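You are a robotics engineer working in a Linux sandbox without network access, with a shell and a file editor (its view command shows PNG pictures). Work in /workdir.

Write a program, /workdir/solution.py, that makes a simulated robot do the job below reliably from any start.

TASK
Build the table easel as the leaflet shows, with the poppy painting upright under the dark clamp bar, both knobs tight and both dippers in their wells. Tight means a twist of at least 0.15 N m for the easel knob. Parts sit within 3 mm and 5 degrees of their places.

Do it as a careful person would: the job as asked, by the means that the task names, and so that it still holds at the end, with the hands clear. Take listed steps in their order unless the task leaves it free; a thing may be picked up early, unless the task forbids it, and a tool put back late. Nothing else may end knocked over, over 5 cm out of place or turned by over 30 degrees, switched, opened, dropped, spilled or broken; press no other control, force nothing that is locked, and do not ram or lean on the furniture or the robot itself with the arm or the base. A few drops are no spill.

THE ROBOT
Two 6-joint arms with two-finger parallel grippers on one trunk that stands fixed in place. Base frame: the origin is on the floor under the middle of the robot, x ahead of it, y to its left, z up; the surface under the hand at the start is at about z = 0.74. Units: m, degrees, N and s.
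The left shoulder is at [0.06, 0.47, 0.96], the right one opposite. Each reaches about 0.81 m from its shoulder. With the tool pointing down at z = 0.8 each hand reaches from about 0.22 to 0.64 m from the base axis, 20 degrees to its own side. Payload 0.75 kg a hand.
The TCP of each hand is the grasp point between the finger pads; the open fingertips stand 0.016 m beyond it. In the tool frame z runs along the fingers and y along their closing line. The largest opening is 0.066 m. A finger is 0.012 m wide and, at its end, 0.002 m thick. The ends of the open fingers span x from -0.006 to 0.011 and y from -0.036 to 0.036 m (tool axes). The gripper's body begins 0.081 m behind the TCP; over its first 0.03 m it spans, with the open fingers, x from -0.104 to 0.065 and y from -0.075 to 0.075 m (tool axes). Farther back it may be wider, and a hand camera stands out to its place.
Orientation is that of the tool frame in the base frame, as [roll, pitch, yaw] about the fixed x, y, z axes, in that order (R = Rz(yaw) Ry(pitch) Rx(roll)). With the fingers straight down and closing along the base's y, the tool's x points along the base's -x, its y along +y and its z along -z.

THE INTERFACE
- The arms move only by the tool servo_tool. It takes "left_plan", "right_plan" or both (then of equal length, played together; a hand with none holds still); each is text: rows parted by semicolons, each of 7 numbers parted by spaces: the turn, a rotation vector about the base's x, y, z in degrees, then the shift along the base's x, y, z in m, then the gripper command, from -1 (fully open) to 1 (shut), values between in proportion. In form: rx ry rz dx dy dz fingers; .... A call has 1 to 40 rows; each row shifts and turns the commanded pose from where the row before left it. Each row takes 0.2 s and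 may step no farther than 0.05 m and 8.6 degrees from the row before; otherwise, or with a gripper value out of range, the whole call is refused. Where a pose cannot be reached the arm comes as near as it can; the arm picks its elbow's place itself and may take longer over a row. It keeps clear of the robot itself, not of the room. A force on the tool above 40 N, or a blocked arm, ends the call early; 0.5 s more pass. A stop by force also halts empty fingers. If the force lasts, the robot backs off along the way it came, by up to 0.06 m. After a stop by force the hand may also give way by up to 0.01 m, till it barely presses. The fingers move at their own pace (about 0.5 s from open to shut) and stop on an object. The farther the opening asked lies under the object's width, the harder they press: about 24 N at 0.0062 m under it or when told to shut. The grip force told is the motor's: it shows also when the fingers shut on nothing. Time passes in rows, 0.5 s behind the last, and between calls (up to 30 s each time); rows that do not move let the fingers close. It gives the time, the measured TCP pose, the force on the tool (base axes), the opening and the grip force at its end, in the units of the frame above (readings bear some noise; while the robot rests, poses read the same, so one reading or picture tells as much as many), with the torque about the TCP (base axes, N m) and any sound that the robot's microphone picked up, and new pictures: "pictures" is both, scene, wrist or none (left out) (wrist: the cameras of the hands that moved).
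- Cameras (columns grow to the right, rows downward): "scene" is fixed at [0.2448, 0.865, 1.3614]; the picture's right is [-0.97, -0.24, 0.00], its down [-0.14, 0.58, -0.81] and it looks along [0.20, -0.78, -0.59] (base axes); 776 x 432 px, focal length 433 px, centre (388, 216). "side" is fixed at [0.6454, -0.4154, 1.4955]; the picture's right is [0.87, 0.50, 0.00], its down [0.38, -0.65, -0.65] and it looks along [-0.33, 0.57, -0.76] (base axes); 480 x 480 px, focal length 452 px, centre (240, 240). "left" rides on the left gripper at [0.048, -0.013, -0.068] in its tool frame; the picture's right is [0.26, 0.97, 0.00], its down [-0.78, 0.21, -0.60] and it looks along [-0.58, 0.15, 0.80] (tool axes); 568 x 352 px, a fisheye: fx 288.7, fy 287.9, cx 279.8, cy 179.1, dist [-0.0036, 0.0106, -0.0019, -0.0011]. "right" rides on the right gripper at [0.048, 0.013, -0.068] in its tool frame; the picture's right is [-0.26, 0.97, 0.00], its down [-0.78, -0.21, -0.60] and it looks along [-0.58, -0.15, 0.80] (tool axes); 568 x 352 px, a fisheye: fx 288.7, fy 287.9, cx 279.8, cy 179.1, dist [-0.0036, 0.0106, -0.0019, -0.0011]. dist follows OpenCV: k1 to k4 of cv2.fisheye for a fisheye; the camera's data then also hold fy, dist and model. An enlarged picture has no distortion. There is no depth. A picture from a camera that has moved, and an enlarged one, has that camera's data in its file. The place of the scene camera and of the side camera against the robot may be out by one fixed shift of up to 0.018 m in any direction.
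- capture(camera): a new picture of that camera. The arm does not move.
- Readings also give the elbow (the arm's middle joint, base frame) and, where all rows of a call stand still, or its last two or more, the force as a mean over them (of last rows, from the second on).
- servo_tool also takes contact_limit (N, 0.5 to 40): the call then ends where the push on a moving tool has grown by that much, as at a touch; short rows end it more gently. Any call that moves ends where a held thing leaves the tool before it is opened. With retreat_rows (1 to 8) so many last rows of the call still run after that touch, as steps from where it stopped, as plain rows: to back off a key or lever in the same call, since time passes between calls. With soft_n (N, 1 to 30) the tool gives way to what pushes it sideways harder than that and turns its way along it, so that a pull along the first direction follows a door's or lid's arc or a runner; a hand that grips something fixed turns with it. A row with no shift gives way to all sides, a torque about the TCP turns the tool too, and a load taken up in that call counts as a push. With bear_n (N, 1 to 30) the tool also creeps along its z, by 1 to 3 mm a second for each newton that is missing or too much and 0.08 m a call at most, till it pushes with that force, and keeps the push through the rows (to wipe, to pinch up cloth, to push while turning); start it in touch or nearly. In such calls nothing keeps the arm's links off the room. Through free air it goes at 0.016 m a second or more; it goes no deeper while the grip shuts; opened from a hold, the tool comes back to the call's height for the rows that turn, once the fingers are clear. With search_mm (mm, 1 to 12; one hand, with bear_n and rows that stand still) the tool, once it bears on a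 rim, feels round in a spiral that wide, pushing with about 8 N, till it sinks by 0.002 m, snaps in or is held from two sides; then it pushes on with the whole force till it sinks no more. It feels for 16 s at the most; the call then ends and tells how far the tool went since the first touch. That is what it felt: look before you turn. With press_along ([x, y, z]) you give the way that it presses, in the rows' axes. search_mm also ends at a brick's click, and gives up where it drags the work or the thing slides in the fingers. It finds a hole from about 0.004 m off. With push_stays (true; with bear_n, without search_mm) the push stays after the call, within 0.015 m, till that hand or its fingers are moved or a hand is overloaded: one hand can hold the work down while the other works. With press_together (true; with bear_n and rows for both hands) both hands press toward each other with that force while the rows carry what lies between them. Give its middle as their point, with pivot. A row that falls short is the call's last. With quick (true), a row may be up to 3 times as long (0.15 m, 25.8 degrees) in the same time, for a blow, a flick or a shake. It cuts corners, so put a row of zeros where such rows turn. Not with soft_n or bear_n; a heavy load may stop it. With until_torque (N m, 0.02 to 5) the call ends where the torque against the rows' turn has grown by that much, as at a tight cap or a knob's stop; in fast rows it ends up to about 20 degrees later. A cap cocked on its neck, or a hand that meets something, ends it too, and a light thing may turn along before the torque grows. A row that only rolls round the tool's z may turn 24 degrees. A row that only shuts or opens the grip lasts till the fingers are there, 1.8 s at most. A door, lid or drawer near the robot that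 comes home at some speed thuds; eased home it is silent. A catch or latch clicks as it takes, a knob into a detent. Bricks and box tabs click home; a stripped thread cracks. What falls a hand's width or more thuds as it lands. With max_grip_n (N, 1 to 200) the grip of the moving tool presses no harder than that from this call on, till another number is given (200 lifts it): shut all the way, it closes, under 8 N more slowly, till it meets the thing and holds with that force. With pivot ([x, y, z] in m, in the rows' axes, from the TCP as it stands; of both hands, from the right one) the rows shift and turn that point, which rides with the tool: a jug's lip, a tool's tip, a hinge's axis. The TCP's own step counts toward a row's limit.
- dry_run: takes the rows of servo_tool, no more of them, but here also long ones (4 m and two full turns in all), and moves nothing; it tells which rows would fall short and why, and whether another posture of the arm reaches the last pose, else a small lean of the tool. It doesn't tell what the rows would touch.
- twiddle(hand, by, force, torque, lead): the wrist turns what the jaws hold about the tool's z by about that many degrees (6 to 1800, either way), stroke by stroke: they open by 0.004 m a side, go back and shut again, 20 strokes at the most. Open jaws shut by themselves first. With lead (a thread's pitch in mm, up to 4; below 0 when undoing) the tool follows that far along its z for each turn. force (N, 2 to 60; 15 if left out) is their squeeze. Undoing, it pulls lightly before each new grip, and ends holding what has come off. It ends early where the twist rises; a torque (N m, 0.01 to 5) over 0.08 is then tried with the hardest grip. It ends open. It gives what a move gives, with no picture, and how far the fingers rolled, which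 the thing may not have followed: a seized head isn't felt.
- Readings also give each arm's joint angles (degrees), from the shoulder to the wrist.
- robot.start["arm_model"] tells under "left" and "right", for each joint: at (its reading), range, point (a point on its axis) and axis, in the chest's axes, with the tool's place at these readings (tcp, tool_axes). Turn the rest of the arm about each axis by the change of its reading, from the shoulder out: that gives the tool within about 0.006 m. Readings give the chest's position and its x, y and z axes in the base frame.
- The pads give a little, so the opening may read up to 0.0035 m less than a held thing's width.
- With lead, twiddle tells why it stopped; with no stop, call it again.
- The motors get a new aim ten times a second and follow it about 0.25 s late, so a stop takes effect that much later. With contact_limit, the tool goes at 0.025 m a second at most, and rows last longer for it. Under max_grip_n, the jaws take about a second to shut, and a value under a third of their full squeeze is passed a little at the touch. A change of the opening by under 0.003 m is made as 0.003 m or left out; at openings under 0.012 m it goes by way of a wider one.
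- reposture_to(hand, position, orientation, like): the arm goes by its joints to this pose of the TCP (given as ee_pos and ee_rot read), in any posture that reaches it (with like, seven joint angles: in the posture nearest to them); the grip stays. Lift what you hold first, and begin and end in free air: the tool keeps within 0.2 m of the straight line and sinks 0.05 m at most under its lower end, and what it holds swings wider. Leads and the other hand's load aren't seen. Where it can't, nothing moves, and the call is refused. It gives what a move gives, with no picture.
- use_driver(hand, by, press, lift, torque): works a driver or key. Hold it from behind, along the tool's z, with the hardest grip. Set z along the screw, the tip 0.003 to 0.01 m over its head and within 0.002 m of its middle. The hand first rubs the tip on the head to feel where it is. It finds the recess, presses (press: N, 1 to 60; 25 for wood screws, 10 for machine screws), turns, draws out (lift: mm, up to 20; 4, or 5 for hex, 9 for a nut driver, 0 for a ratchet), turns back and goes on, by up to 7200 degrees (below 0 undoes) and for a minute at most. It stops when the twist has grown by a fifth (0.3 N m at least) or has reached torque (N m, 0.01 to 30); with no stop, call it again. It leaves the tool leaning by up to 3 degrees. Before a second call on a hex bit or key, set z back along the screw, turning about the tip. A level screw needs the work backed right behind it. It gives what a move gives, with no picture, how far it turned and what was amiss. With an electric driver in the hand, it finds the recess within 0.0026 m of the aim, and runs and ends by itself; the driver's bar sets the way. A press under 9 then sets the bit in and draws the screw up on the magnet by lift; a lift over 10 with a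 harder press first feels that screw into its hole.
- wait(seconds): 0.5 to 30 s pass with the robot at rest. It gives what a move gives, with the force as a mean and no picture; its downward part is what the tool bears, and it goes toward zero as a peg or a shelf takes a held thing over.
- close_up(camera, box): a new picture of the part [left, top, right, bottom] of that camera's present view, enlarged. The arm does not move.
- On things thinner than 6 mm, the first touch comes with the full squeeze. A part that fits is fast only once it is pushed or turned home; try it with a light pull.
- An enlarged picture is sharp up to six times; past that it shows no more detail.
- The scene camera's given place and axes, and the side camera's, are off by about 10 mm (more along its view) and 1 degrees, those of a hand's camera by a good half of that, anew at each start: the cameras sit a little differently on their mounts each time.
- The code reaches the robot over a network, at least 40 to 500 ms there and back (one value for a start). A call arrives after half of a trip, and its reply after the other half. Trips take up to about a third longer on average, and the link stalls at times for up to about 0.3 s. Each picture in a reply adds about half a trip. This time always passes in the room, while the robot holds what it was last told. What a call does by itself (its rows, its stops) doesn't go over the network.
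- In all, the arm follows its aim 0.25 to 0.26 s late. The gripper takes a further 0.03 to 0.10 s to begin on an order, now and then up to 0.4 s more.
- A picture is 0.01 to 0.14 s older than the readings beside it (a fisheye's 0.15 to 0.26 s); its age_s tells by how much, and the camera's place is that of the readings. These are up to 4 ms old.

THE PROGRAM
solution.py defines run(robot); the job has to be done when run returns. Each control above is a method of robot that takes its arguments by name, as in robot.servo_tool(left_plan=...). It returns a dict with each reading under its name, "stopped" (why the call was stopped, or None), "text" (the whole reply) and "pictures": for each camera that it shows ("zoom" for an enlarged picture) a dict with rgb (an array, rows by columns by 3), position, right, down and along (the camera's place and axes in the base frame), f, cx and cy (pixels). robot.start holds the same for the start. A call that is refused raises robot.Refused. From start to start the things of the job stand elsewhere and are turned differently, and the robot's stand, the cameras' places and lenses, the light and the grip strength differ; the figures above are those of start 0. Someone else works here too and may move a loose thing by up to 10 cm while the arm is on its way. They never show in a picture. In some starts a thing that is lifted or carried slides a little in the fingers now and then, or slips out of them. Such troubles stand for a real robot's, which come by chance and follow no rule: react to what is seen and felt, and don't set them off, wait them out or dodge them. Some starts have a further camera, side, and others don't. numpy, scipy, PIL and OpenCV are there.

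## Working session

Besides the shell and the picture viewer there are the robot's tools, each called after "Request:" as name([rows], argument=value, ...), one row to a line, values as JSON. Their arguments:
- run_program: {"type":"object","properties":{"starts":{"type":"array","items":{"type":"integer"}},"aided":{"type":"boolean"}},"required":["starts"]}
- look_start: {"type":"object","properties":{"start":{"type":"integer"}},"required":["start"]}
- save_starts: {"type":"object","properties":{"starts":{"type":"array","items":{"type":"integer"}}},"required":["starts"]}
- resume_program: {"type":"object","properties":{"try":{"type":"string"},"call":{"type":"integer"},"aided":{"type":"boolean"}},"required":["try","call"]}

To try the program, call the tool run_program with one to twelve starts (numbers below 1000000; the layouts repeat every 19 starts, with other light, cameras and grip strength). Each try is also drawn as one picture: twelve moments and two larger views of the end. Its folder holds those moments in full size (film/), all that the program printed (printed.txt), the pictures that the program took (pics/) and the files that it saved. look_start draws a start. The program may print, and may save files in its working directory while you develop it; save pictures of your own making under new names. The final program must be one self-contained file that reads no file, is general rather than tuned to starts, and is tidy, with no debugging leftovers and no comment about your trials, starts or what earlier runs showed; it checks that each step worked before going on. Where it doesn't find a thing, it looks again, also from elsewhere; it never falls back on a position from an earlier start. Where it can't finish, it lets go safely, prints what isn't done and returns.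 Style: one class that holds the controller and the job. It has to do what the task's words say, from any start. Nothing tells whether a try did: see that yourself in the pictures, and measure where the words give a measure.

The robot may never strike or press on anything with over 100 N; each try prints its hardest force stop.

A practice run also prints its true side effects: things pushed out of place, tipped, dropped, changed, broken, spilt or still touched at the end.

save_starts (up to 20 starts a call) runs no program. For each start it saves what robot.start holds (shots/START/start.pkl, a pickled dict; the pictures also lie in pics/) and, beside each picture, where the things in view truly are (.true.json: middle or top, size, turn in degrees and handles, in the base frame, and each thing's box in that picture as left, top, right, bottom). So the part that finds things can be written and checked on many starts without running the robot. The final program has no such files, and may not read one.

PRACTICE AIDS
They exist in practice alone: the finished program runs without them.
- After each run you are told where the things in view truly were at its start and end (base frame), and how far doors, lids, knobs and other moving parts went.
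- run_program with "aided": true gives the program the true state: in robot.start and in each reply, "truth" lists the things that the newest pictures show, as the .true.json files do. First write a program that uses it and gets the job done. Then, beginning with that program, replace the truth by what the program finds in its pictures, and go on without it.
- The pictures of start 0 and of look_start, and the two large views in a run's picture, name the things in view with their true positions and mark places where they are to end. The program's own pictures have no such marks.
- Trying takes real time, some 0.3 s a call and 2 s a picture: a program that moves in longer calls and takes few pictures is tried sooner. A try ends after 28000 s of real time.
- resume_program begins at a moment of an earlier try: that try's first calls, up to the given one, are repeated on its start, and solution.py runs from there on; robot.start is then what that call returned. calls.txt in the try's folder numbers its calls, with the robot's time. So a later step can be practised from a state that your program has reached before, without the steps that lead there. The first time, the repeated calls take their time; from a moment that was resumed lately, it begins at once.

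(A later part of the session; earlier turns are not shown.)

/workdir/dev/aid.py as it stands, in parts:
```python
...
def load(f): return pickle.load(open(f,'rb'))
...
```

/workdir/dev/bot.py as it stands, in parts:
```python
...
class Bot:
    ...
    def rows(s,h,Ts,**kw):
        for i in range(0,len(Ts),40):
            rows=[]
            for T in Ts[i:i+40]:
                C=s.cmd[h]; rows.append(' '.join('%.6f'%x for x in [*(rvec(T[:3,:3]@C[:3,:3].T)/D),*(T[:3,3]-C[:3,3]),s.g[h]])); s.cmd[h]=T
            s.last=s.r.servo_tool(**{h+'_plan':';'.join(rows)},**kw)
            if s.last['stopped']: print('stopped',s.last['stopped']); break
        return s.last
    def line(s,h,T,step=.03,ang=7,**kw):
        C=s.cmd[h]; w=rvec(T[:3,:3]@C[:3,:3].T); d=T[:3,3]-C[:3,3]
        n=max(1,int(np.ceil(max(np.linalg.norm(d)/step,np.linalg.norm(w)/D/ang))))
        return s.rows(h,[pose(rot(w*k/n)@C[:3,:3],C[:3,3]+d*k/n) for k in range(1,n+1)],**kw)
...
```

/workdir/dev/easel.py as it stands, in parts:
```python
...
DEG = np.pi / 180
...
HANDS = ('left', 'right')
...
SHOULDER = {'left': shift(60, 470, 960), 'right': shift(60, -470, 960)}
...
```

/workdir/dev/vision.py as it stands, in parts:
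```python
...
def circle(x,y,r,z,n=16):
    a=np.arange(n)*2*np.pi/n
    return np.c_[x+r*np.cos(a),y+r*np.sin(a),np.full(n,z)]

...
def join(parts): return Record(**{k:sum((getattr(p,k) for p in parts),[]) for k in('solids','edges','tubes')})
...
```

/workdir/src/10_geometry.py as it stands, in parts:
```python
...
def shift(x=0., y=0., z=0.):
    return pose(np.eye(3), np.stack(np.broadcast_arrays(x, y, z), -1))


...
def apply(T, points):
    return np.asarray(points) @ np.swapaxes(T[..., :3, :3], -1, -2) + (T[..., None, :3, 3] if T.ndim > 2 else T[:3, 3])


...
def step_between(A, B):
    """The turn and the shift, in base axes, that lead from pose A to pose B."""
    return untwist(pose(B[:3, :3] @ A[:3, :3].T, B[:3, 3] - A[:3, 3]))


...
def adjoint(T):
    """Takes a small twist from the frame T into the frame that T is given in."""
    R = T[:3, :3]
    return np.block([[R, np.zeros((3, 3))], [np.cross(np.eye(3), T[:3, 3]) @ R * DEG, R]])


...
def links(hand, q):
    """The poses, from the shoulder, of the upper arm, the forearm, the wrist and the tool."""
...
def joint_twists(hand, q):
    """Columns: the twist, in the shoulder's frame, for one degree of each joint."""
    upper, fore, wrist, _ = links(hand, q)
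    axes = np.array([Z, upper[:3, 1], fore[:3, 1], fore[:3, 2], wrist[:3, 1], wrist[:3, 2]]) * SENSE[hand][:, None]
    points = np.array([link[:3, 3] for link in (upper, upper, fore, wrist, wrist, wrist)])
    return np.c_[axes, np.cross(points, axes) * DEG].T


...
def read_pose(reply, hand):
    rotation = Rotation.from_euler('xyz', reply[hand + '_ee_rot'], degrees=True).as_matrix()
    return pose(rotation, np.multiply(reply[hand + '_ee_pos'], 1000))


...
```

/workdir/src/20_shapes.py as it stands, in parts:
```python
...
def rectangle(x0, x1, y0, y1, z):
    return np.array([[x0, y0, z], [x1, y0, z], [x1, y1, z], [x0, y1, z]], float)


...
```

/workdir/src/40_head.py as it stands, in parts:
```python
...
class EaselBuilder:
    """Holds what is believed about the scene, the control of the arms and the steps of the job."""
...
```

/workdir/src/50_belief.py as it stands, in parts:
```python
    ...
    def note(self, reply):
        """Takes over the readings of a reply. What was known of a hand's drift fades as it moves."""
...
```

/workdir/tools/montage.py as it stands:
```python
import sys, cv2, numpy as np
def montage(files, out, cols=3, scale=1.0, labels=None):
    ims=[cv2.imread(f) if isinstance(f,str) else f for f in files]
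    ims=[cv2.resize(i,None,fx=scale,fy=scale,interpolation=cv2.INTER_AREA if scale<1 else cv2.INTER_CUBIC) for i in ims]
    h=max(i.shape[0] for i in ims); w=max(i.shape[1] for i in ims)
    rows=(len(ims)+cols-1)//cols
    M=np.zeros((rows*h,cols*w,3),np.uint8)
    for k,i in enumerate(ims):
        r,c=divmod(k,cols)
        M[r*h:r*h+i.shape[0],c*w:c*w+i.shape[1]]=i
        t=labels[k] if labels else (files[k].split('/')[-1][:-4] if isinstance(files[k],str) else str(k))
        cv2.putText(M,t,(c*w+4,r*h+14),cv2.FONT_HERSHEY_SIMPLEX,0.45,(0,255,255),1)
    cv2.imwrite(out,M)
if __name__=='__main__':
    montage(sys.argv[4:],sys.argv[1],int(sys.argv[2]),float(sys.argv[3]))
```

View /workdir/view/a.png

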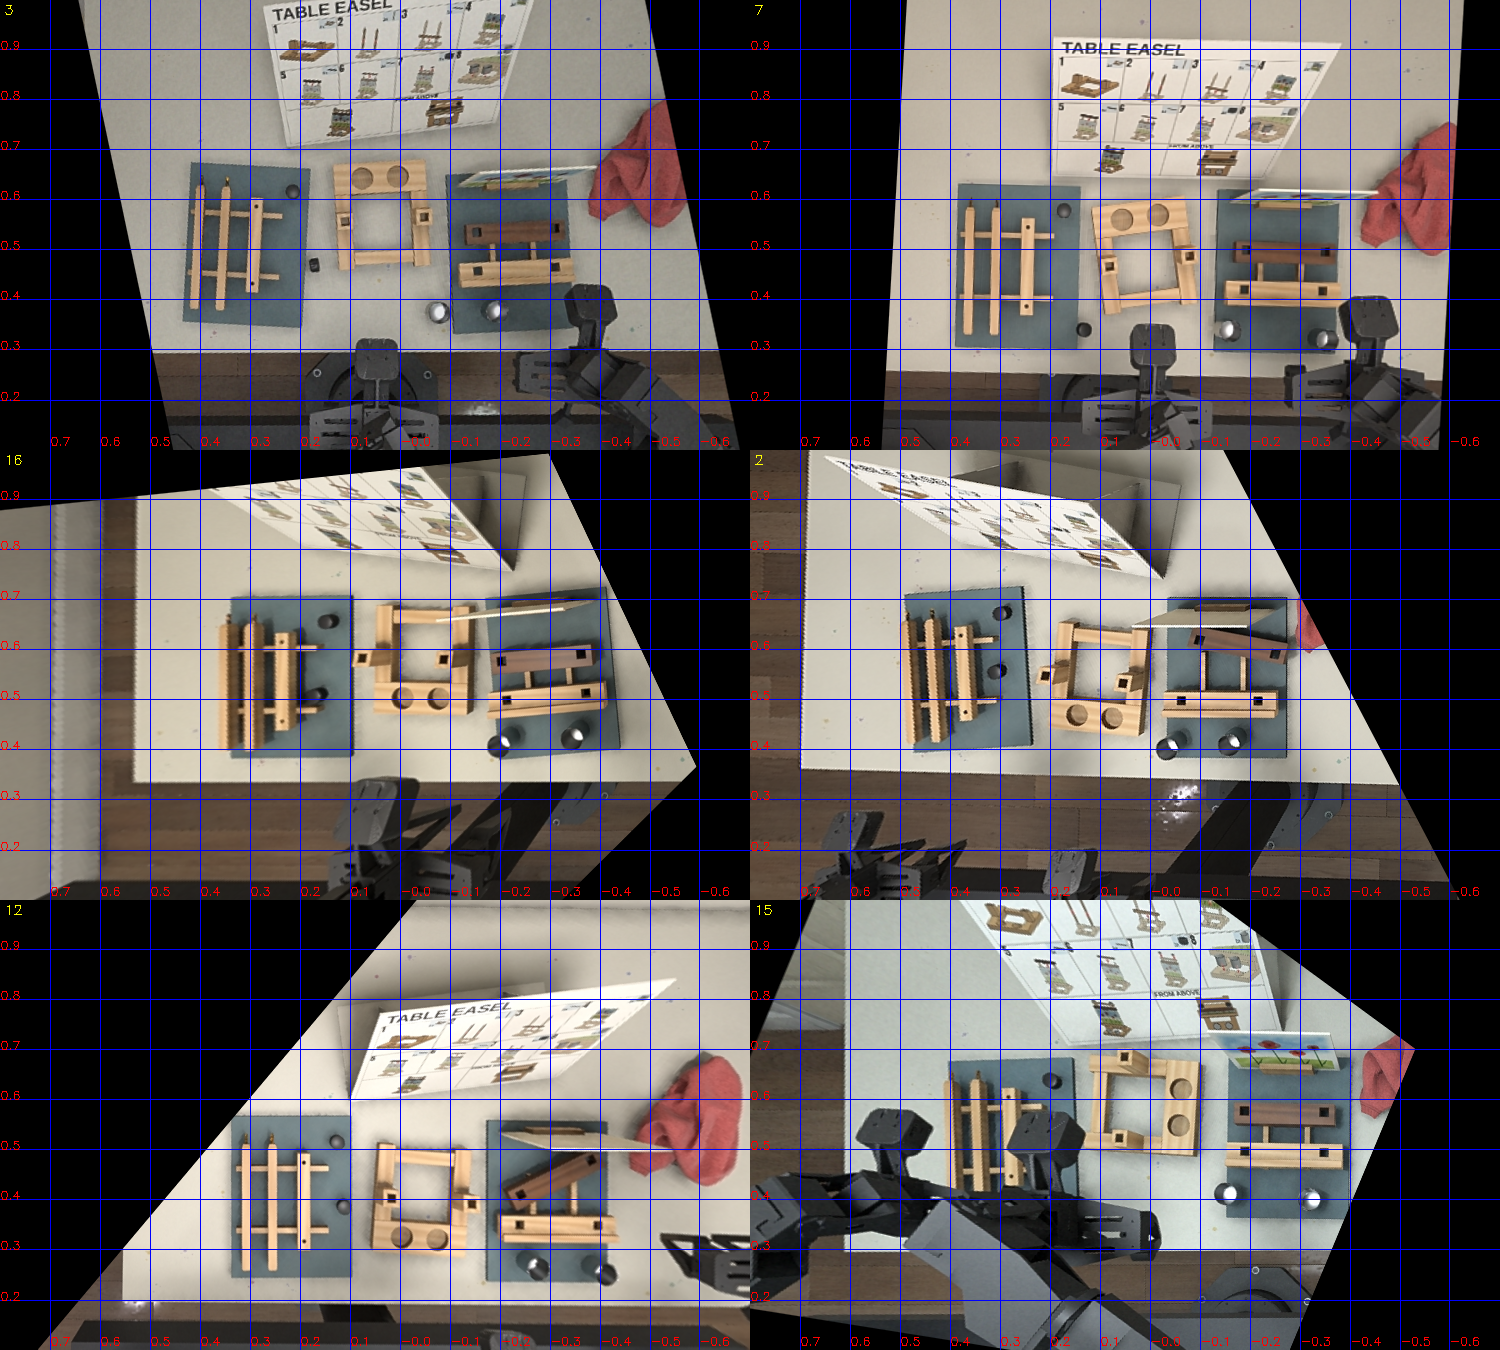

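```bash
cd /workdir/dev; cat >> aid.py <<'E'
COL=[(255,0,0),(0,160,0),(0,0,255),(200,0,200),(0,160,200),(0,0,0)]
def plot(series,xl,yl,w=250,h=220,title='',gx=1,gy=.5,lines=False):
    im=np.full((h,w,3),255,np.uint8); f=lambda x,y:(int((x-xl[0])/(xl[1]-xl[0])*w),int(h-(y-yl[0])/(yl[1]-yl[0])*h))
    for x in np.arange(np.ceil(xl[0]/gx),xl[1]/gx)*gx: cv2.line(im,f(x,yl[0]),f(x,yl[1]),(220,)*3 if x else (150,)*3)
    for y in np.arange(np.ceil(yl[0]/gy),yl[1]/gy)*gy: cv2.line(im,f(xl[0],y),f(xl[1],y),(220,)*3 if y else (150,)*3)
    for k,(xs,ys) in enumerate(series):
        p=[f(x,y) for x,y in zip(xs,ys)]
        for a in p: cv2.circle(im,a,2,COL[k%6],-1)
        if lines and p: cv2.polylines(im,[np.array(p)],False,COL[k%6])
    cv2.putText(im,title,(3,12),0,.4,(0,0,0)); cv2.rectangle(im,(0,0),(w-1,h-1),(0,0,0)); return im
E
cat > fr2.py <<'E'
from aid import *
ims=[]
for row,(st,hh) in enumerate(((10,'left'),(10,'right'),(8,'left'),(11,'right'))):
    log=[l for l in load(f'/workdir/runs/007_start{st}/fric.pk') if l[0]==hh]
    C=np.array([l[2] for l in log]); R=np.array([l[3] for l in log]); S=[[] for j in range(6)]
    for k in range(5):
        i=np.arange(k*24+2,k*24+24); E=C[i]-R[i]; m=(E.max(0)+E.min(0))/2
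        for j in range(6): S[j].append(((C[i]-R[i-1]-m)[:,j],(E-m)[:,j]))
        print(st,hh,k,m,C[i[0]].round())
    ims+=[plot(S[j],(-4,4),(-1.5,1.5),title=f'{st} {hh} q{j+1}') for j in range(6)]
montage(ims,'/workdir/view/a.png',6,1)
E
python3 fr2.py
```

```text
10 left 0 [ 0.7  -0.71  1.64 -1.32 -1.56  0.5 ] [ 1.  2. 81. -3. 92.  1.]
10 left 1 [ 0.42 -1.74  1.6  -0.86 -1.5  -0.05] [  9.  21.  70.  48.  39. -32.]
10 left 2 [ 0.32 -0.09  0.96 -1.02 -0.08  1.54] [  0. -23. 110. -40.  52.  58.]
10 left 3 [ 10.55  20.07 -15.47  -3.87 -45.45  -6.35] [ 20.  35.  58.   1. -43.  -1.]
10 left 4 [20.3  -9.1  12.65 46.29  1.26 78.58] [17. 31. 37. 89. 59. 91.]
10 right 0 [ 0.14 -0.73  0.33 -0.39 -0.28  0.34] [-0. -4. 80. -1. 86.  0.]
10 right 1 [ 0.07 -1.06 -0.19 -0.73 -0.05  0.39] [ 10.  23.  74.  49.  38. -34.]
10 right 2 [-0.24 -0.4  -0.08  0.5   0.16 -0.07] [ -1. -16. 110. -37.  50.  59.]
10 right 3 [ 0.02 -2.55  1.39  0.66 -0.2  -0.46] [ 19.  37.  60.   1. -43.   2.]
10 right 4 [ -0.53  -1.68  -8.19 -30.26  70.14 151.25] [19. 34. 39. 90. 60. 91.]
8 left 0 [ 0.45 -1.21  1.47 -0.95 -0.82  0.45] [ 1.  2. 81. -3. 92.  1.]
8 left 1 [ 0.24 -1.87  1.21 -0.84 -0.71  0.08] [  9.  21.  70.  48.  39. -32.]
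8 left 2 [-0.27 -0.09  0.12 -0.15 -0.07  0.4 ] [  0. -23. 110. -40.  52.  58.]
8 left 3 [ 10.22  23.65 -18.55  -5.65 -37.    -5.02] [ 20.  35.  58.   1. -43.  -1.]
8 left 4 [  9.28  -1.51 -12.75 -32.97 -28.74   7.08] [17. 31. 37. 89. 59. 91.]
11 right 0 [ 0.56 -1.19  1.6  -1.25 -1.32  0.62] [-0. -4. 80. -1. 86.  0.]
11 right 1 [ 0.44 -1.31  0.34 -1.48 -0.98  1.18] [ 10.  23.  74.  49.  38. -34.]
11 right 2 [ 0.17  0.02  0.32 -0.93  0.36  1.19] [ -1. -16. 110. -37.  50.  59.]
11 right 3 [  9.49  22.01 -16.83  -6.96 -46.15   7.87] [ 19.  37.  60.   1. -43.   2.]
11 right 4 [  8.03   2.37 -33.15 -47.15 -34.    40.66] [19. 34. 39. 90. 60. 91.]
```

View /workdir/view/a.png

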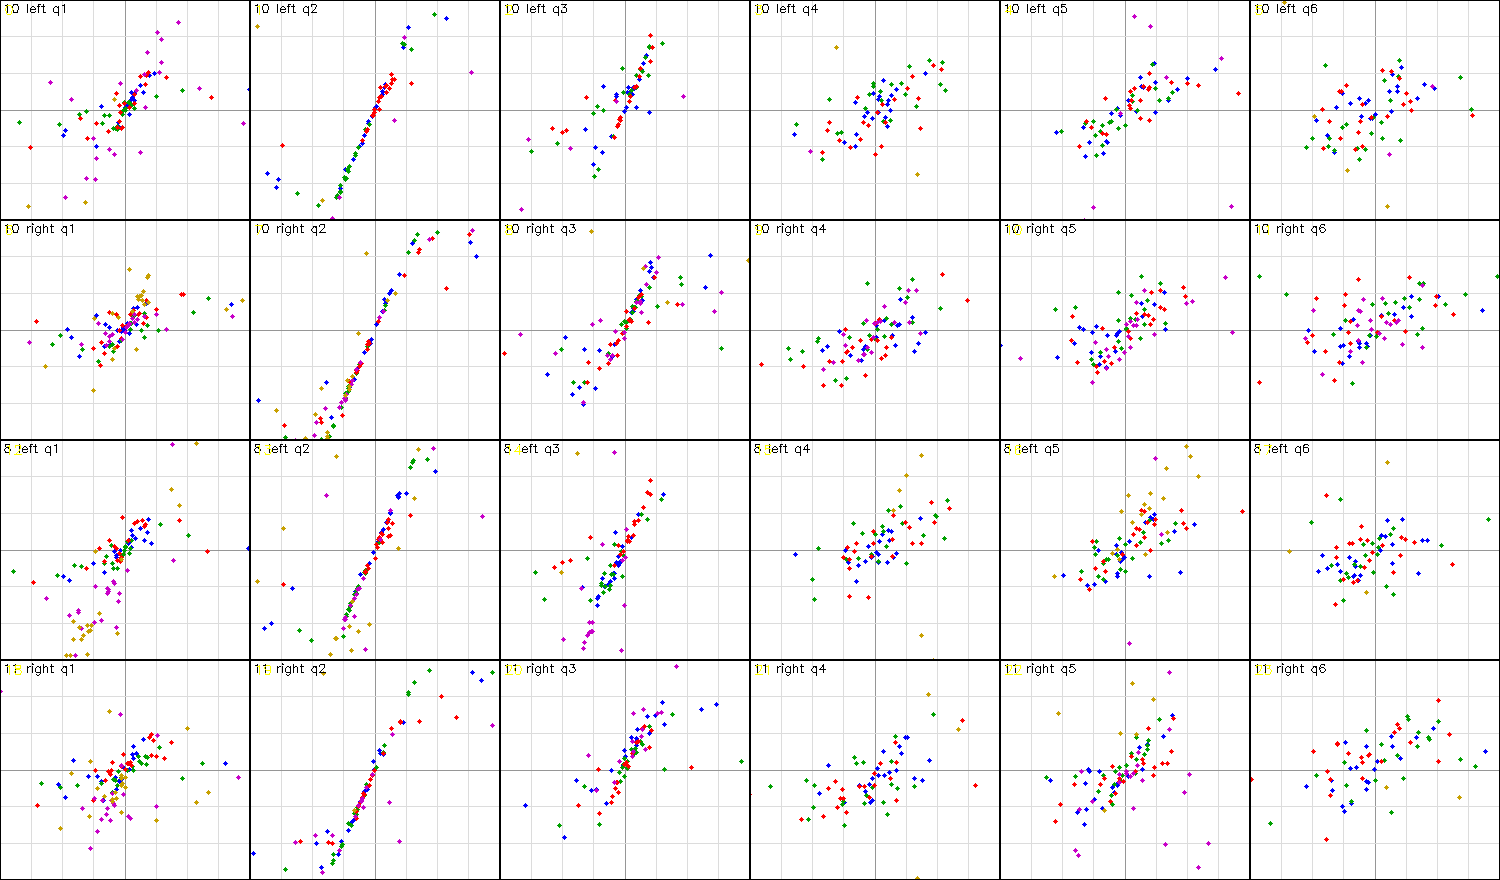

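```bash
cd /workdir/dev; cat > fr3.py <<'E'
from aid import *
for st,hh in ((10,'left'),(10,'right'),(11,'right')):
    log=[l for l in load(f'/workdir/runs/007_start{st}/fric.pk') if l[0]==hh]
    for i in (71,72,73,74,95,96,97,120):
        l=log[i]; print(st,hh,l[1],l[2].round(),l[3].round(),'dt %.1f'%(l[6]-log[i-1][6]),l[7],step_between(links(hh,l[2])[3],links(hh,l[3])[3]).round())
E
python3 fr3.py; cat ../runs/007_start10/printed.txt
```

```text
10 left small [ -2. -20.  95. -30.  57.  57.] [ -2. -20.  94. -29.  57.  56.] dt 1.1 1 [-0. -1. -0. -2.  0.  7.]
10 left big [ 20.  35.  60.   0. -40.   0.] [11. 12. 74.  5.  2.  7.] dt 3.2 15 [ -2.  35.   5. -33. 117.   9.]
10 left still [ 20.  35.  60.   0. -40.   0.] [11. 12. 74.  5.  2.  7.] dt 1.2 1 [ -2.  35.   5. -33. 117.   9.]
10 left small [ 20.  35.  58.   1. -43.  -1.] [11. 12. 74.  9.  2.  3.] dt 1.2 1 [ -1.  38.   4. -27. 116.  -3.]
10 left small [ 23.  40.  52.   2. -31.  -1.] [14. 23. 63. -1. 16. 10.] dt 1.1 1 [  5.  41.   7.  -7. 122. -41.]
10 left big [20. 35. 40. 90. 60. 90.] [ 3. 47. 18. 37. 61. 16.] dt 2.5 28 [  74.  -87.    9.  159.  227. -110.]
10 left still [20. 35. 40. 90. 60. 90.] [ 3. 47. 18. 37. 61. 16.] dt 1.2 1 [  74.  -87.    9.  159.  227. -110.]
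10 left big [ 0.  0. 80.  0. 90.  0.] [ -40.   36.   64.   62.   73. -170.] dt 5.3 21 [  33.  -59.  -97.  149.  231. -106.]
10 right small [ -1. -18. 107. -44.  52.  49.] [ -1. -17. 107. -44.  52.  49.] dt 1.2 1 [-0.  1.  1.  5.  1. -5.]
10 right big [ 20.  35.  60.   0. -40.   0.] [ 20.  36.  59.  -1. -39.   1.] dt 4.1 16 [-1.  1.  0.  5.  1. -6.]
10 right still [ 20.  35.  60.   0. -40.   0.] [ 20.  36.  59.  -1. -39.   1.] dt 1.2 1 [-0.  0.  0.  5.  1. -5.]
10 right small [ 19.  37.  60.   1. -43.   2.] [ 19.  38.  59.  -0. -42.   3.] dt 1.1 1 [-1. -0.  0.  4.  3. -2.]
10 right small [ 19.  32.  59.   5. -31.  -3.] [ 19.  35.  58.   4. -32.  -3.] dt 1.1 1 [ -1.   2.  -0.  16.   5. -33.]
10 right big [20. 35. 40. 90. 60. 90.] [20. 35. 53. 52. -1. 12.] dt 3.3 28 [ -72.  -81.  -53.  168. -126.  -84.]
10 right still [20. 35. 40. 90. 60. 90.] [20. 35. 53. 52. -1. 11.] dt 1.2 1 [ -72.  -81.  -53.  167. -126.  -83.]
10 right big [ 0.  0. 80.  0. 90.  0.] [ 21.  28.  60. 116.  -4. -62.] dt 1.8 21 [ 55. -65. -23. 261. 239.  93.]
11 right small [ -1. -18. 107. -44.  52.  49.] [ -1. -17. 106. -43.  51.  48.] dt 0.8 1 [ 0. -0.  1.  5.  2.  0.]
11 right big [ 20.  35.  60.   0. -40.   0.] [10. 11. 81.  0.  2.  2.] dt 2.9 16 [  -8.   39.   -9.  -37. -124.  -45.]
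11 right still [ 20.  35.  60.   0. -40.   0.] [10. 11. 81.  1.  2.  2.] dt 0.9 1 [  -8.   39.   -9.  -36. -124.  -45.]
11 right small [ 19.  37.  60.   1. -43.   2.] [10. 11. 81.  6.  2. -4.] dt 0.9 1 [ -10.   39.   -7.  -44. -110.  -30.]
11 right small [ 19.  32.  59.   5. -31.  -3.] [10. 11. 72. -4. 16.  5.] dt 0.8 1 [ -10.   39.   -7.  -41. -113.  -38.]
11 right big [20. 35. 40. 90. 60. 90.] [ 13.  37.  65. 130.  96.  58.] dt 6.3 28 [  33.   -8.   16.  -29. -107.  -47.]
11 right still [20. 35. 40. 90. 60. 90.] [ 13.  37.  65. 130.  97.  58.] dt 0.9 1 [  33.   -8.   16.  -29. -107.  -47.]
11 right big [ 0.  0. 80.  0. 90.  0.] [ -8.  33.  41.  52. 126.  34.] dt 3.5 21 [ 43.  37. -12.  41.  73.  21.]
```

```bash
cd /workdir; cat > solution.py <<'E'
import sys; sys.path.insert(0,'/workdir/dev')
from aid import *
def run(robot):
    b=EaselBuilder(robot); rng=np.random.default_rng(1); log=[]
    def fk(h,q): return SHOULDER[h]@links(h,q)[3]
    def send(h,Ts,**kw):
        a=b.arms[h]; rows=[]
        for T in Ts:
            s=step_between(a.aim,T); a.aim=T; rows.append(' '.join('%.6f'%x for x in [*s[:3],*s[3:]/1000,-1]))
        return b.note(robot.servo_tool(**{h+'_plan':';'.join(rows)},**kw))
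    def repo(h,q):
        T=fk(h,q); t=b.reply['time_s']
        try: r=b.note(robot.reposture_to(hand=h,position=list(T[:3,3]/1000),orientation=list(Rotation.from_matrix(T[:3,:3]).as_euler('xyz',degrees=True)),like=list(np.insert(q,2,0))))
        except robot.Refused as e: print('refused',q,e); return
        b.arms[h].aim=T; print('repo',q,'%.1f s'%(r['time_s']-t),q-b.arms[h].read,r['text'].split('\n')[0][:150])
        send(h,[T]); print('   still',q-b.arms[h].read); return True
    h='left'
    for k,c in enumerate(([0,0,80,0,90,0],[20,35,60,0,-40,0],[20,35,40,90,60,90],[0,-20,110,-40,50,60])):
        c=np.array(c,float)
        if not repo(h,c): continue
        repo(h,c+3); repo(h,c)
        for s in [*np.arange(1,13),*np.arange(11,-13,-1),*np.arange(-11,13)]:
            q=c+s*.25; send(h,[fk(h,q)]); log.append((k,q,b.arms[h].read.copy(),b.reply[h+'_force'],b.reply[h+'_ft_torque']))
    pickle.dump(log,open('fric.pk','wb'))
    repo(h,np.array([0,0,80,0,90,0.]))
    T=b.arms[h].aim
    r=send(h,[shift(40*i)@T for i in range(1,9)]); print(r['text'][:700]); print(step_between(T,read_pose(r,h)))
    T=b.arms[h].aim; R0=read_pose(r,h)
    r=send(h,[shift(-40*i)@T for i in range(1,3)]); print(step_between(R0,read_pose(r,h)))
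    repo(h,np.array([0,0,80,0,90,0.])); print(b.reply['text'])
E
echo
```

```text
(no output)
```

Request:
run_program(starts=[10])

```text
start 10: the program ran to its end; ended at 154 s after 140 calls; force stops 0; side effects: none; picture: runs/008_start10/film.png
truly, at the start (base frame, m): easel base middle [0.502, -0.088, 0.773], turned -93.0 degrees; easel post middle [0.46, 0.306, 0.773], turned -89.0 degrees; water dipper middle [0.327, -0.276, 0.769], turned 1.0 degrees; easel post middle [0.461, 0.256, 0.773], turned -89.0 degrees; water dipper middle [0.346, -0.385, 0.769], turned -86.0 degrees; easel ledge middle [0.416, -0.334, 0.776], turned -86.0 degrees; poppy painting middle [0.592, -0.321, 0.824], turned -86.0 degrees; easel clamp bar middle [0.493, -0.328, 0.771], turned -86.0 degrees; easel head rail middle [0.462, 0.196, 0.772], turned 1.0 degrees; easel knob middle [0.493, 0.108, 0.758], turned 118.0 degrees; easel knob middle [0.573, 0.13, 0.758], turned -89.0 degrees; easel parts board middle [0.457, -0.331, 0.759], turned -86.0 degrees; easel parts board middle [0.462, 0.216, 0.752], turned -89.0 degrees; red painting shirt middle [0.612, -0.587, 0.762], its own corners (two of the hem, then the upper outer ends) [[0.592, -0.629, 0.741], [0.626, -0.594, 0.762], [0.545, -0.671, 0.743], [0.686, -0.619, 0.741]], the middle of its top edge [0.534, -0.487, 0.744], 24% lying open; easel leaflet middle [0.753, -0.138, 0.873], turned -92.0 degrees
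truly, at the end (base frame, m): easel base middle [0.502, -0.088, 0.773], turned -93.0 degrees; easel post middle [0.46, 0.306, 0.773], turned -89.0 degrees; water dipper middle [0.327, -0.276, 0.769], turned 1.0 degrees; easel post middle [0.461, 0.256, 0.773], turned -89.0 degrees; water dipper middle [0.346, -0.385, 0.769], turned -86.0 degrees; easel ledge middle [0.416, -0.334, 0.776], turned -86.0 degrees; poppy painting middle [0.592, -0.321, 0.824], turned -86.0 degrees; easel clamp bar middle [0.493, -0.328, 0.771], turned -86.0 degrees; easel head rail middle [0.462, 0.196, 0.772], turned 1.0 degrees; easel knob middle [0.493, 0.108, 0.758], turned 118.0 degrees; easel knob middle [0.573, 0.13, 0.758], turned -89.0 degrees; easel parts board middle [0.457, -0.331, 0.759], turned -86.0 degrees; red painting shirt middle [0.612, -0.587, 0.762], its own corners (two of the hem, then the upper outer ends) [[0.592, -0.629, 0.741], [0.626, -0.594, 0.762], [0.545, -0.671, 0.743], [0.686, -0.619, 0.741]], the middle of its top edge [0.534, -0.487, 0.744], 24% lying open; easel leaflet middle [0.753, -0.138, 0.873], turned -92.0 degrees; easel parts board middle [0.462, 0.216, 0.752], turned -89.0 degrees
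s: 6.4
   still [-0.18 -1.99 -0.65  0.06 -0.41 -0.14]
refused [ 20.  35.  60.   0. -40.   0.] it found no way there; nothing moved
refused [20. 35. 40. 90. 60. 90.] it found no way there; nothing moved
repo [  0. -20. 110. -40.  50.  60.] 2.6 s [-0.12 -1.5  -0.01 -0.39 -0.19  0.09] time_s: 74.8
   still [-0.08 -1.44 -0.15 -0.3   0.01  0.12]
repo [  3. -17. 113. -37.  53.  63.] 1.1 s [ 0.18 -0.03  0.35 -0.02  0.03  0.29] time_s: 77.0
   still [ 0.13 -0.07  0.27 -0.16 -0.12  0.27]
repo [  0. -20. 110. -40.  50.  60.] 1.1 s [-0.41 -1.62 -0.97 -0.03 -0.6  -0.32] time_s: 79.2
   still [-0.39 -1.55 -0.83  0.19 -0.59 -0.32]
repo [ 0.  0. 80.  0. 90.  0.] 1.9 s [-0.14 -0.07 -1.05  0.09  0.38 -0.02] time_s: 146.9
   still [-0.11 -0.15 -0.85 -0.01  0.16  0.05]
time_s: 149.9
left_ee_pos: [0.5889, 0.4708, 1.1073]
left_ee_rot: [-180.0, 9.1, 179.8]
left_force: [-6.5, 0.0, -3.7]
left_ft_torque: [0.0, -0.16, 0.01]
left_gripper_width: 0.0659
left_grasp_force: 0.1
left_joint angles: [-0.1, 41.6, 0.0, 16.2, 0.0, 113.2, -0.3]
left_elbow: [0.304, 0.4699, 1.1451]
left hand out of reach, approached as far as the arm can: row 4 (row 4: the arm is stretched; short by 0.02 m and 0.0 degrees)
right_ee_pos: [0.4393, -0.3432, 0.9995]
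right_ee_rot: [-179.9, -0.6, 179.9]
right_force: [1.0, 0.1, 0.5]
right_ft_torque: [0.02, -0.03, -0.01]
right_gripper_width: 0.0659
right_grasp_force: 0.1
right_joint angles: [18.5, 9.0, 0.0, 90.1, 0.1, 81.5, 18.5]
right_elbow: [0.1598, 
[  0.     0.9   -0.2  138.78   0.8   -8.13]
[  0.    1.3   0.1 -72.9  -0.6  -5.3]
repo [ 0.  0. 80.  0. 90.  0.] 1.4 s [-0.09 -2.07  0.41 -0.01 -0.42  0.05] time_s: 152.8
   still [-0.05 -2.01  0.23  0.   -0.42  0.08]
time_s: 153.9
left_ee_pos: [0.4544, 0.4697, 1.1027]
left_ee_rot: [180.0, 7.9, 179.9]
left_force: [8.1, 0.5, 5.7]
left_mean force: [8.21, -0.03, 4.07]
left_ft_torque: [0.0, 0.19, 0.0]
left_gripper_width: 0.0659
left_grasp_force: 0.1
left_joint angles: [0.1, 2.1, 0.0, 79.7, 0.0, 90.4, -0.1]
left_elbow: [0.1299, 0.47, 1.2578]
right_ee_pos: [0.4393, -0.3432, 0.9996]
right_ee_rot: [-179.9, -0.6, 179.9]
right_force: [-0.3, 0.0, -0.9]
right_mean force: [0.0, 0.0, 0.07]
right_ft_torque: [0.03, 0.0, 0.0]
right_gripper_width: 0.0659
right_grasp_force: 0.0
right_joint angles: [18.5, 9.0, 0.0, 90.1, 0.1, 81.5, 18.5]
right_elbow: [0.1598, -0.4361, 1.247]
left joints allow a turn about the tool's z of: [170.0, -170.0]
chest position: [-0.0001, 0.0002, 0.9601]
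chest axes: [[1.0, 0.0, 0.0], [0.0, 1.0, 0.0], [0.0, 0.0, 1.0]]
```

```bash
cd /workdir/dev; cat > fr2.py <<'E'
from aid import *
ims=[]
log=load(f'/workdir/runs/008_start10/fric.pk')
for k in sorted({l[0] for l in log}):
    C=np.array([l[1] for l in log if l[0]==k]); R=np.array([l[2] for l in log if l[0]==k]); c=C[0]-.25
    ims+=[plot([(C[:,j]-c[j],(C-R)[:,j])],(-3.2,3.2),(-2.5,1.5),h=330,title=f'{k} q{j+1}',lines=True) for j in range(6)]
montage(ims,'/workdir/view/a.png',6,1)
E
python3 fr2.py; head -8 ../runs/008_start10/printed.txt
```

```text
repo [ 0.  0. 80.  0. 90.  0.] 2.0 s [-0.27 -2.2   0.46  0.17 -0.53 -0.23] time_s: 2.0
   still [-0.14 -2.09  0.35  0.19 -0.51 -0.12]
repo [ 3.  3. 83.  3. 93.  3.] 1.1 s [ 0.24 -0.03  0.15  0.24  0.46  0.36] time_s: 4.2
   still [ 0.2  -0.12 -0.05  0.02  0.21  0.18]
repo [ 0.  0. 80.  0. 90.  0.] 1.1 s [-0.29 -2.03 -0.81  0.01 -0.51 -0.25] time_s: 6.4
   still [-0.18 -1.99 -0.65  0.06 -0.41 -0.14]
refused [ 20.  35.  60.   0. -40.   0.] it found no way there; nothing moved
refused [20. 35. 40. 90. 60. 90.] it found no way there; nothing moved
```

View /workdir/view/a.png

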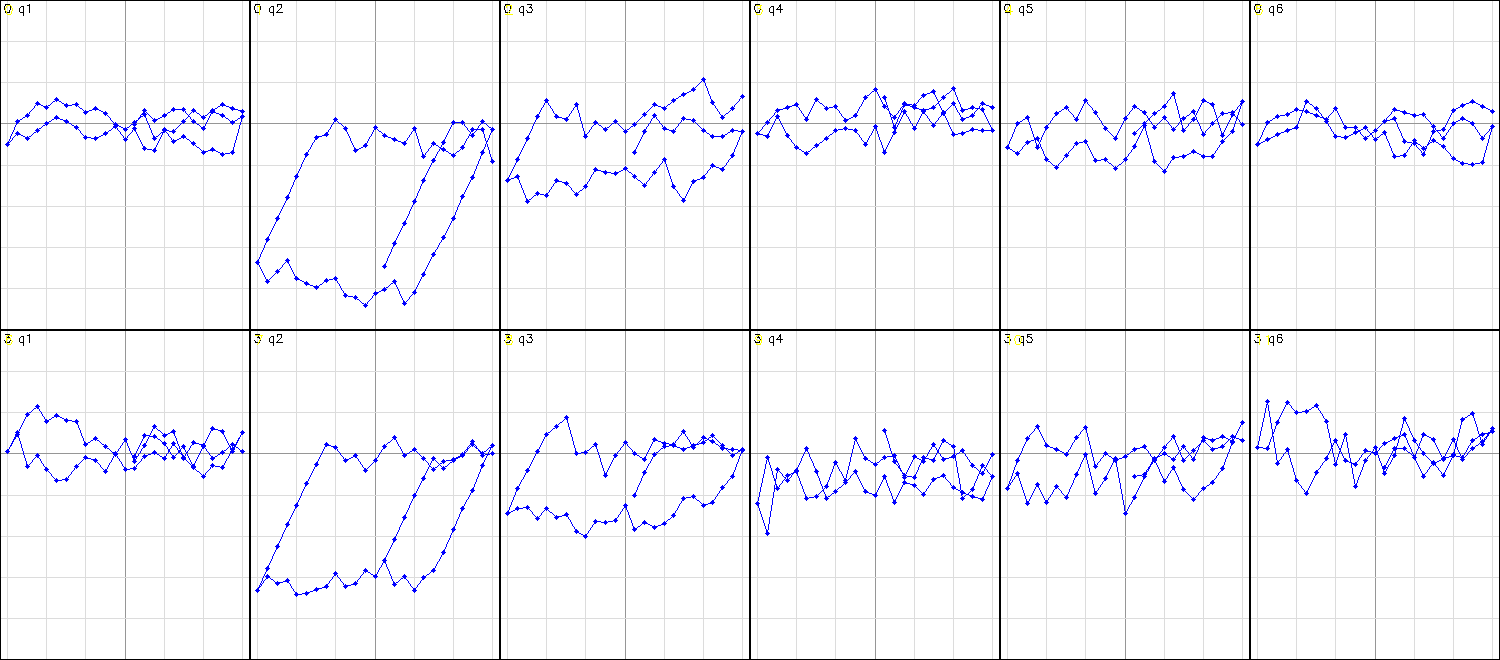

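```bash
cd /workdir/dev; cat > fr4.py <<'E'
from aid import *
from scipy.optimize import least_squares
def fk(h,q): return links(h,q)[3]
def grav(h,q):
    up,fo,wr,to=links(h,q); J=joint_twists(h,q)
    P=[(apply(up,[30,0,200.]),.8,2),(apply(fo,[0,0,170.]),.75,3),(apply(to,[-10,0,-115.]),.75,6)]
    g=np.zeros(6)
    for p,m,n in P: g[:n]+=-9.8*m*(J[5]+np.cross(J[:3].T,p)[:,2]*DEG)[:n]/DEG/1000
    return g
seqs=[]
for st in (10,8,11):
    for h in HANDS:
        log=[l for l in load(f'/workdir/runs/007_start{st}/fric.pk') if l[0]==h][:94 if (st,h)==(10,'right') else 72]
        C=np.array([l[2] for l in log]); R=np.array([l[3] for l in log])
        Ji=np.array([np.linalg.inv(adjoint(shift(*-fk(h,q)[:3,3]))@joint_twists(h,q)) for q in C])
        seqs.append((st,h,C,R,np.array([grav(h,q) for q in R]),Ji))
def res(x,S):
    out=[]
    for k,(st,h,C,R,G,Ji) in enumerate(S):
        A=C+Ji@x[18+6*k:24+6*k]; mid=A+x[:6]*G; half=x[6:12]+x[12:18]*np.abs(G)
        out.append((np.clip(R[:-1],(mid-half)[1:],(mid+half)[1:])-R[1:]))
    return np.concatenate(out)
x0=np.r_[[0,.2,.2,.3,.3,0],[.2]*6,[0,.1,.1,.1,.1,0]]
def fit(S):
    s=least_squares(lambda x:np.r_[res(x,S).ravel(),(x[:18]-x0)*.3,x[18:]*.01],np.r_[x0,np.zeros(6*len(S))],loss='soft_l1',f_scale=.3); return s.x,res(s.x,S)
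np.set_printoptions(precision=3)
x,r=fit(seqs); print(x[:18].reshape(3,6),r.std(0),x[18:].reshape(-1,6),sep='\n')
for S in seqs:
    x,r=fit([S]); g=np.abs(S[4][:24]).mean(0); print(S[0],S[1],'half',x[6:12]+x[12:18]*g,'rms',r.std(0))
print(seqs[0][4][[0,24,48]])
S=seqs[0]; x,r=fit([S]); E=np.array([np.linalg.inv(J)@e for J,e in zip(S[5][1:],r)]); print(E.std(0),[np.corrcoef(E[1:,j],E[:-1,j])[0,1].round(2) for j in range(6)])
E
python3 fr4.py
```

```text
[[ 0.     0.15   0.381 -1.53   0.289 -0.107]
 [ 0.213  0.67   0.563  0.245  0.339  0.185]
 [ 0.     0.079 -0.004  0.056 -0.016 -0.016]]
[0.2   0.158 0.234 0.296 0.254 0.305]
[[-0.472 -1.766 -0.628  2.467 -0.035 16.571]
 [ 0.189 -1.468  0.127  2.776  0.254  9.834]
 [-0.408 -1.619 -0.308  3.293 -0.955 12.416]
 [ 0.508 -1.504  0.668  2.904  0.303 13.063]
 [-0.347 -1.439 -0.113  2.1    0.896 10.902]
 [ 0.633 -1.808  0.639  3.628  0.765 15.402]]
10 left half [0.273 0.975 0.463 0.518 0.373 0.192] rms [0.214 0.129 0.229 0.32  0.219 0.282]
10 right half [0.169 1.094 0.578 0.217 0.299 0.132] rms [0.17  0.158 0.218 0.244 0.247 0.306]
8 left half [0.361 1.063 0.706 0.279 0.26  0.094] rms [0.236 0.213 0.232 0.288 0.201 0.254]
8 right half [0.121 0.791 0.533 0.156 0.277 0.179] rms [0.204 0.132 0.199 0.294 0.238 0.294]
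11 left half [0.214 1.013 0.342 0.183 0.28  0.216] rms [0.128 0.098 0.162 0.232 0.195 0.266]
11 right half [0.193 0.95  0.54  0.416 0.352 0.251] rms [0.168 0.173 0.209 0.327 0.225 0.343]
[[ 0.     4.821  3.568 -0.014  0.167  0.002]
 [ 0.     7.088  3.962 -0.306  0.33   0.031]
 [ 0.     2.933  3.89   0.33   0.34   0.008]]
[0.266 0.239 0.3   0.678 1.378 1.379] [np.float64(0.23), np.float64(0.21), np.float64(0.59), np.float64(0.13), np.float64(0.37), np.float64(0.19)]
```

```bash
cd /workdir; cat > solution.py <<'E'
import sys; sys.path.insert(0,'/workdir/dev')
from aid import *
def run(robot):
    b=EaselBuilder(robot); log={}
    h='left'
    def go(tag,rows,n):
        for k in range(n):
            r=b.note(robot.servo_tool(left_plan=';'.join(' '.join('%.6f'%x for x in [*s,-1]) for s in rows)))
            log.setdefault(tag,[]).append(np.r_[step_between(T0,read_pose(r,h)),r['time_s']])
    T0=read_pose(b.reply,h); z=np.zeros(6); e=lambda *v:np.r_[0,0,0,np.array(v)/1000]
    go('a',[e(-5,0,-2)]*6,1)
    go('zero1',[z],25); go('zero5',[z]*5,12)
    for k in range(8): r=b.note(robot.wait(seconds=1)); log.setdefault('wait',[]).append(np.r_[step_between(T0,read_pose(r,h)),r['time_s']])
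    go('tiny',[e(0,0,-.1)],25); go('slow',[e(0,0,-1)],30); go('slow4',[e(0,0,-.25)]*4,20)
    for k in range(12): go('back',[e(0,5,0)]*2,1); go('forth',[e(0,-5,0)]*2,1)
    pickle.dump(log,open('fric.pk','wb'))
E
echo
```

```text
(no output)
```

Request:
run_program(starts=[10], aided=true)

```text
start 10: the program ran to its end; ended at 189 s after 145 calls; force stops 0; side effects: none; picture: runs/009_start10/film.png
truly, at the start (base frame, m): easel base middle [0.502, -0.088, 0.773], turned -93.0 degrees; easel post middle [0.46, 0.306, 0.773], turned -89.0 degrees; water dipper middle [0.327, -0.276, 0.769], turned 1.0 degrees; easel post middle [0.461, 0.256, 0.773], turned -89.0 degrees; water dipper middle [0.346, -0.385, 0.769], turned -86.0 degrees; easel ledge middle [0.416, -0.334, 0.776], turned -86.0 degrees; poppy painting middle [0.592, -0.321, 0.824], turned -86.0 degrees; easel clamp bar middle [0.493, -0.328, 0.771], turned -86.0 degrees; easel head rail middle [0.462, 0.196, 0.772], turned 1.0 degrees; easel knob middle [0.493, 0.108, 0.758], turned 118.0 degrees; easel knob middle [0.573, 0.13, 0.758], turned -89.0 degrees; easel parts board middle [0.457, -0.331, 0.759], turned -86.0 degrees; easel parts board middle [0.462, 0.216, 0.752], turned -89.0 degrees; red painting shirt middle [0.612, -0.587, 0.762], its own corners (two of the hem, then the upper outer ends) [[0.592, -0.629, 0.741], [0.626, -0.594, 0.762], [0.545, -0.671, 0.743], [0.686, -0.619, 0.741]], the middle of its top edge [0.534, -0.487, 0.744], 24% lying open; easel leaflet middle [0.753, -0.138, 0.873], turned -92.0 degrees
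truly, at the end (base frame, m): easel base middle [0.502, -0.088, 0.773], turned -93.0 degrees; easel post middle [0.46, 0.306, 0.773], turned -89.0 degrees; water dipper middle [0.327, -0.276, 0.769], turned 1.0 degrees; easel post middle [0.461, 0.256, 0.773], turned -89.0 degrees; water dipper middle [0.346, -0.385, 0.769], turned -86.0 degrees; easel ledge middle [0.416, -0.334, 0.776], turned -86.0 degrees; poppy painting middle [0.592, -0.321, 0.824], turned -86.0 degrees; easel clamp bar middle [0.493, -0.328, 0.771], turned -86.0 degrees; easel head rail middle [0.462, 0.196, 0.772], turned 1.0 degrees; easel knob middle [0.493, 0.108, 0.758], turned 118.0 degrees; easel knob middle [0.573, 0.13, 0.758], turned -89.0 degrees; easel parts board middle [0.457, -0.331, 0.759], turned -86.0 degrees; easel parts board middle [0.462, 0.216, 0.752], turned -89.0 degrees; red painting shirt middle [0.612, -0.587, 0.762], its own corners (two of the hem, then the upper outer ends) [[0.592, -0.629, 0.741], [0.626, -0.594, 0.762], [0.545, -0.671, 0.743], [0.686, -0.619, 0.741]], the middle of its top edge [0.534, -0.487, 0.744], 24% lying open; easel leaflet middle [0.753, -0.138, 0.873], turned -92.0 degrees
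```

```bash
cd /workdir/dev; cat > fr2.py <<'E'
from aid import *
ims=[]
log=load(f'/workdir/runs/009_start10/fric.pk')
for k,v in log.items():
    v=np.array(v); 
    if len(v)<3: continue
    n=np.arange(len(v)); v=v-v[0]
    if 'slow' in k: v[:,5]+=n
    ims+=[plot([(n,v[:,3+j]) for j in range(3)],(0,30),(-4,4),w=380,h=220,title=k+' xyz',lines=True,gx=5,gy=1),plot([(n,v[:,j]) for j in range(3)],(0,30),(-1,1),w=380,h=220,title=k+' rot',lines=True,gx=5,gy=.25)]
montage(ims,'/workdir/view/a.png',4,1)
E
python3 fr2.py
```

```text
(no output)
```

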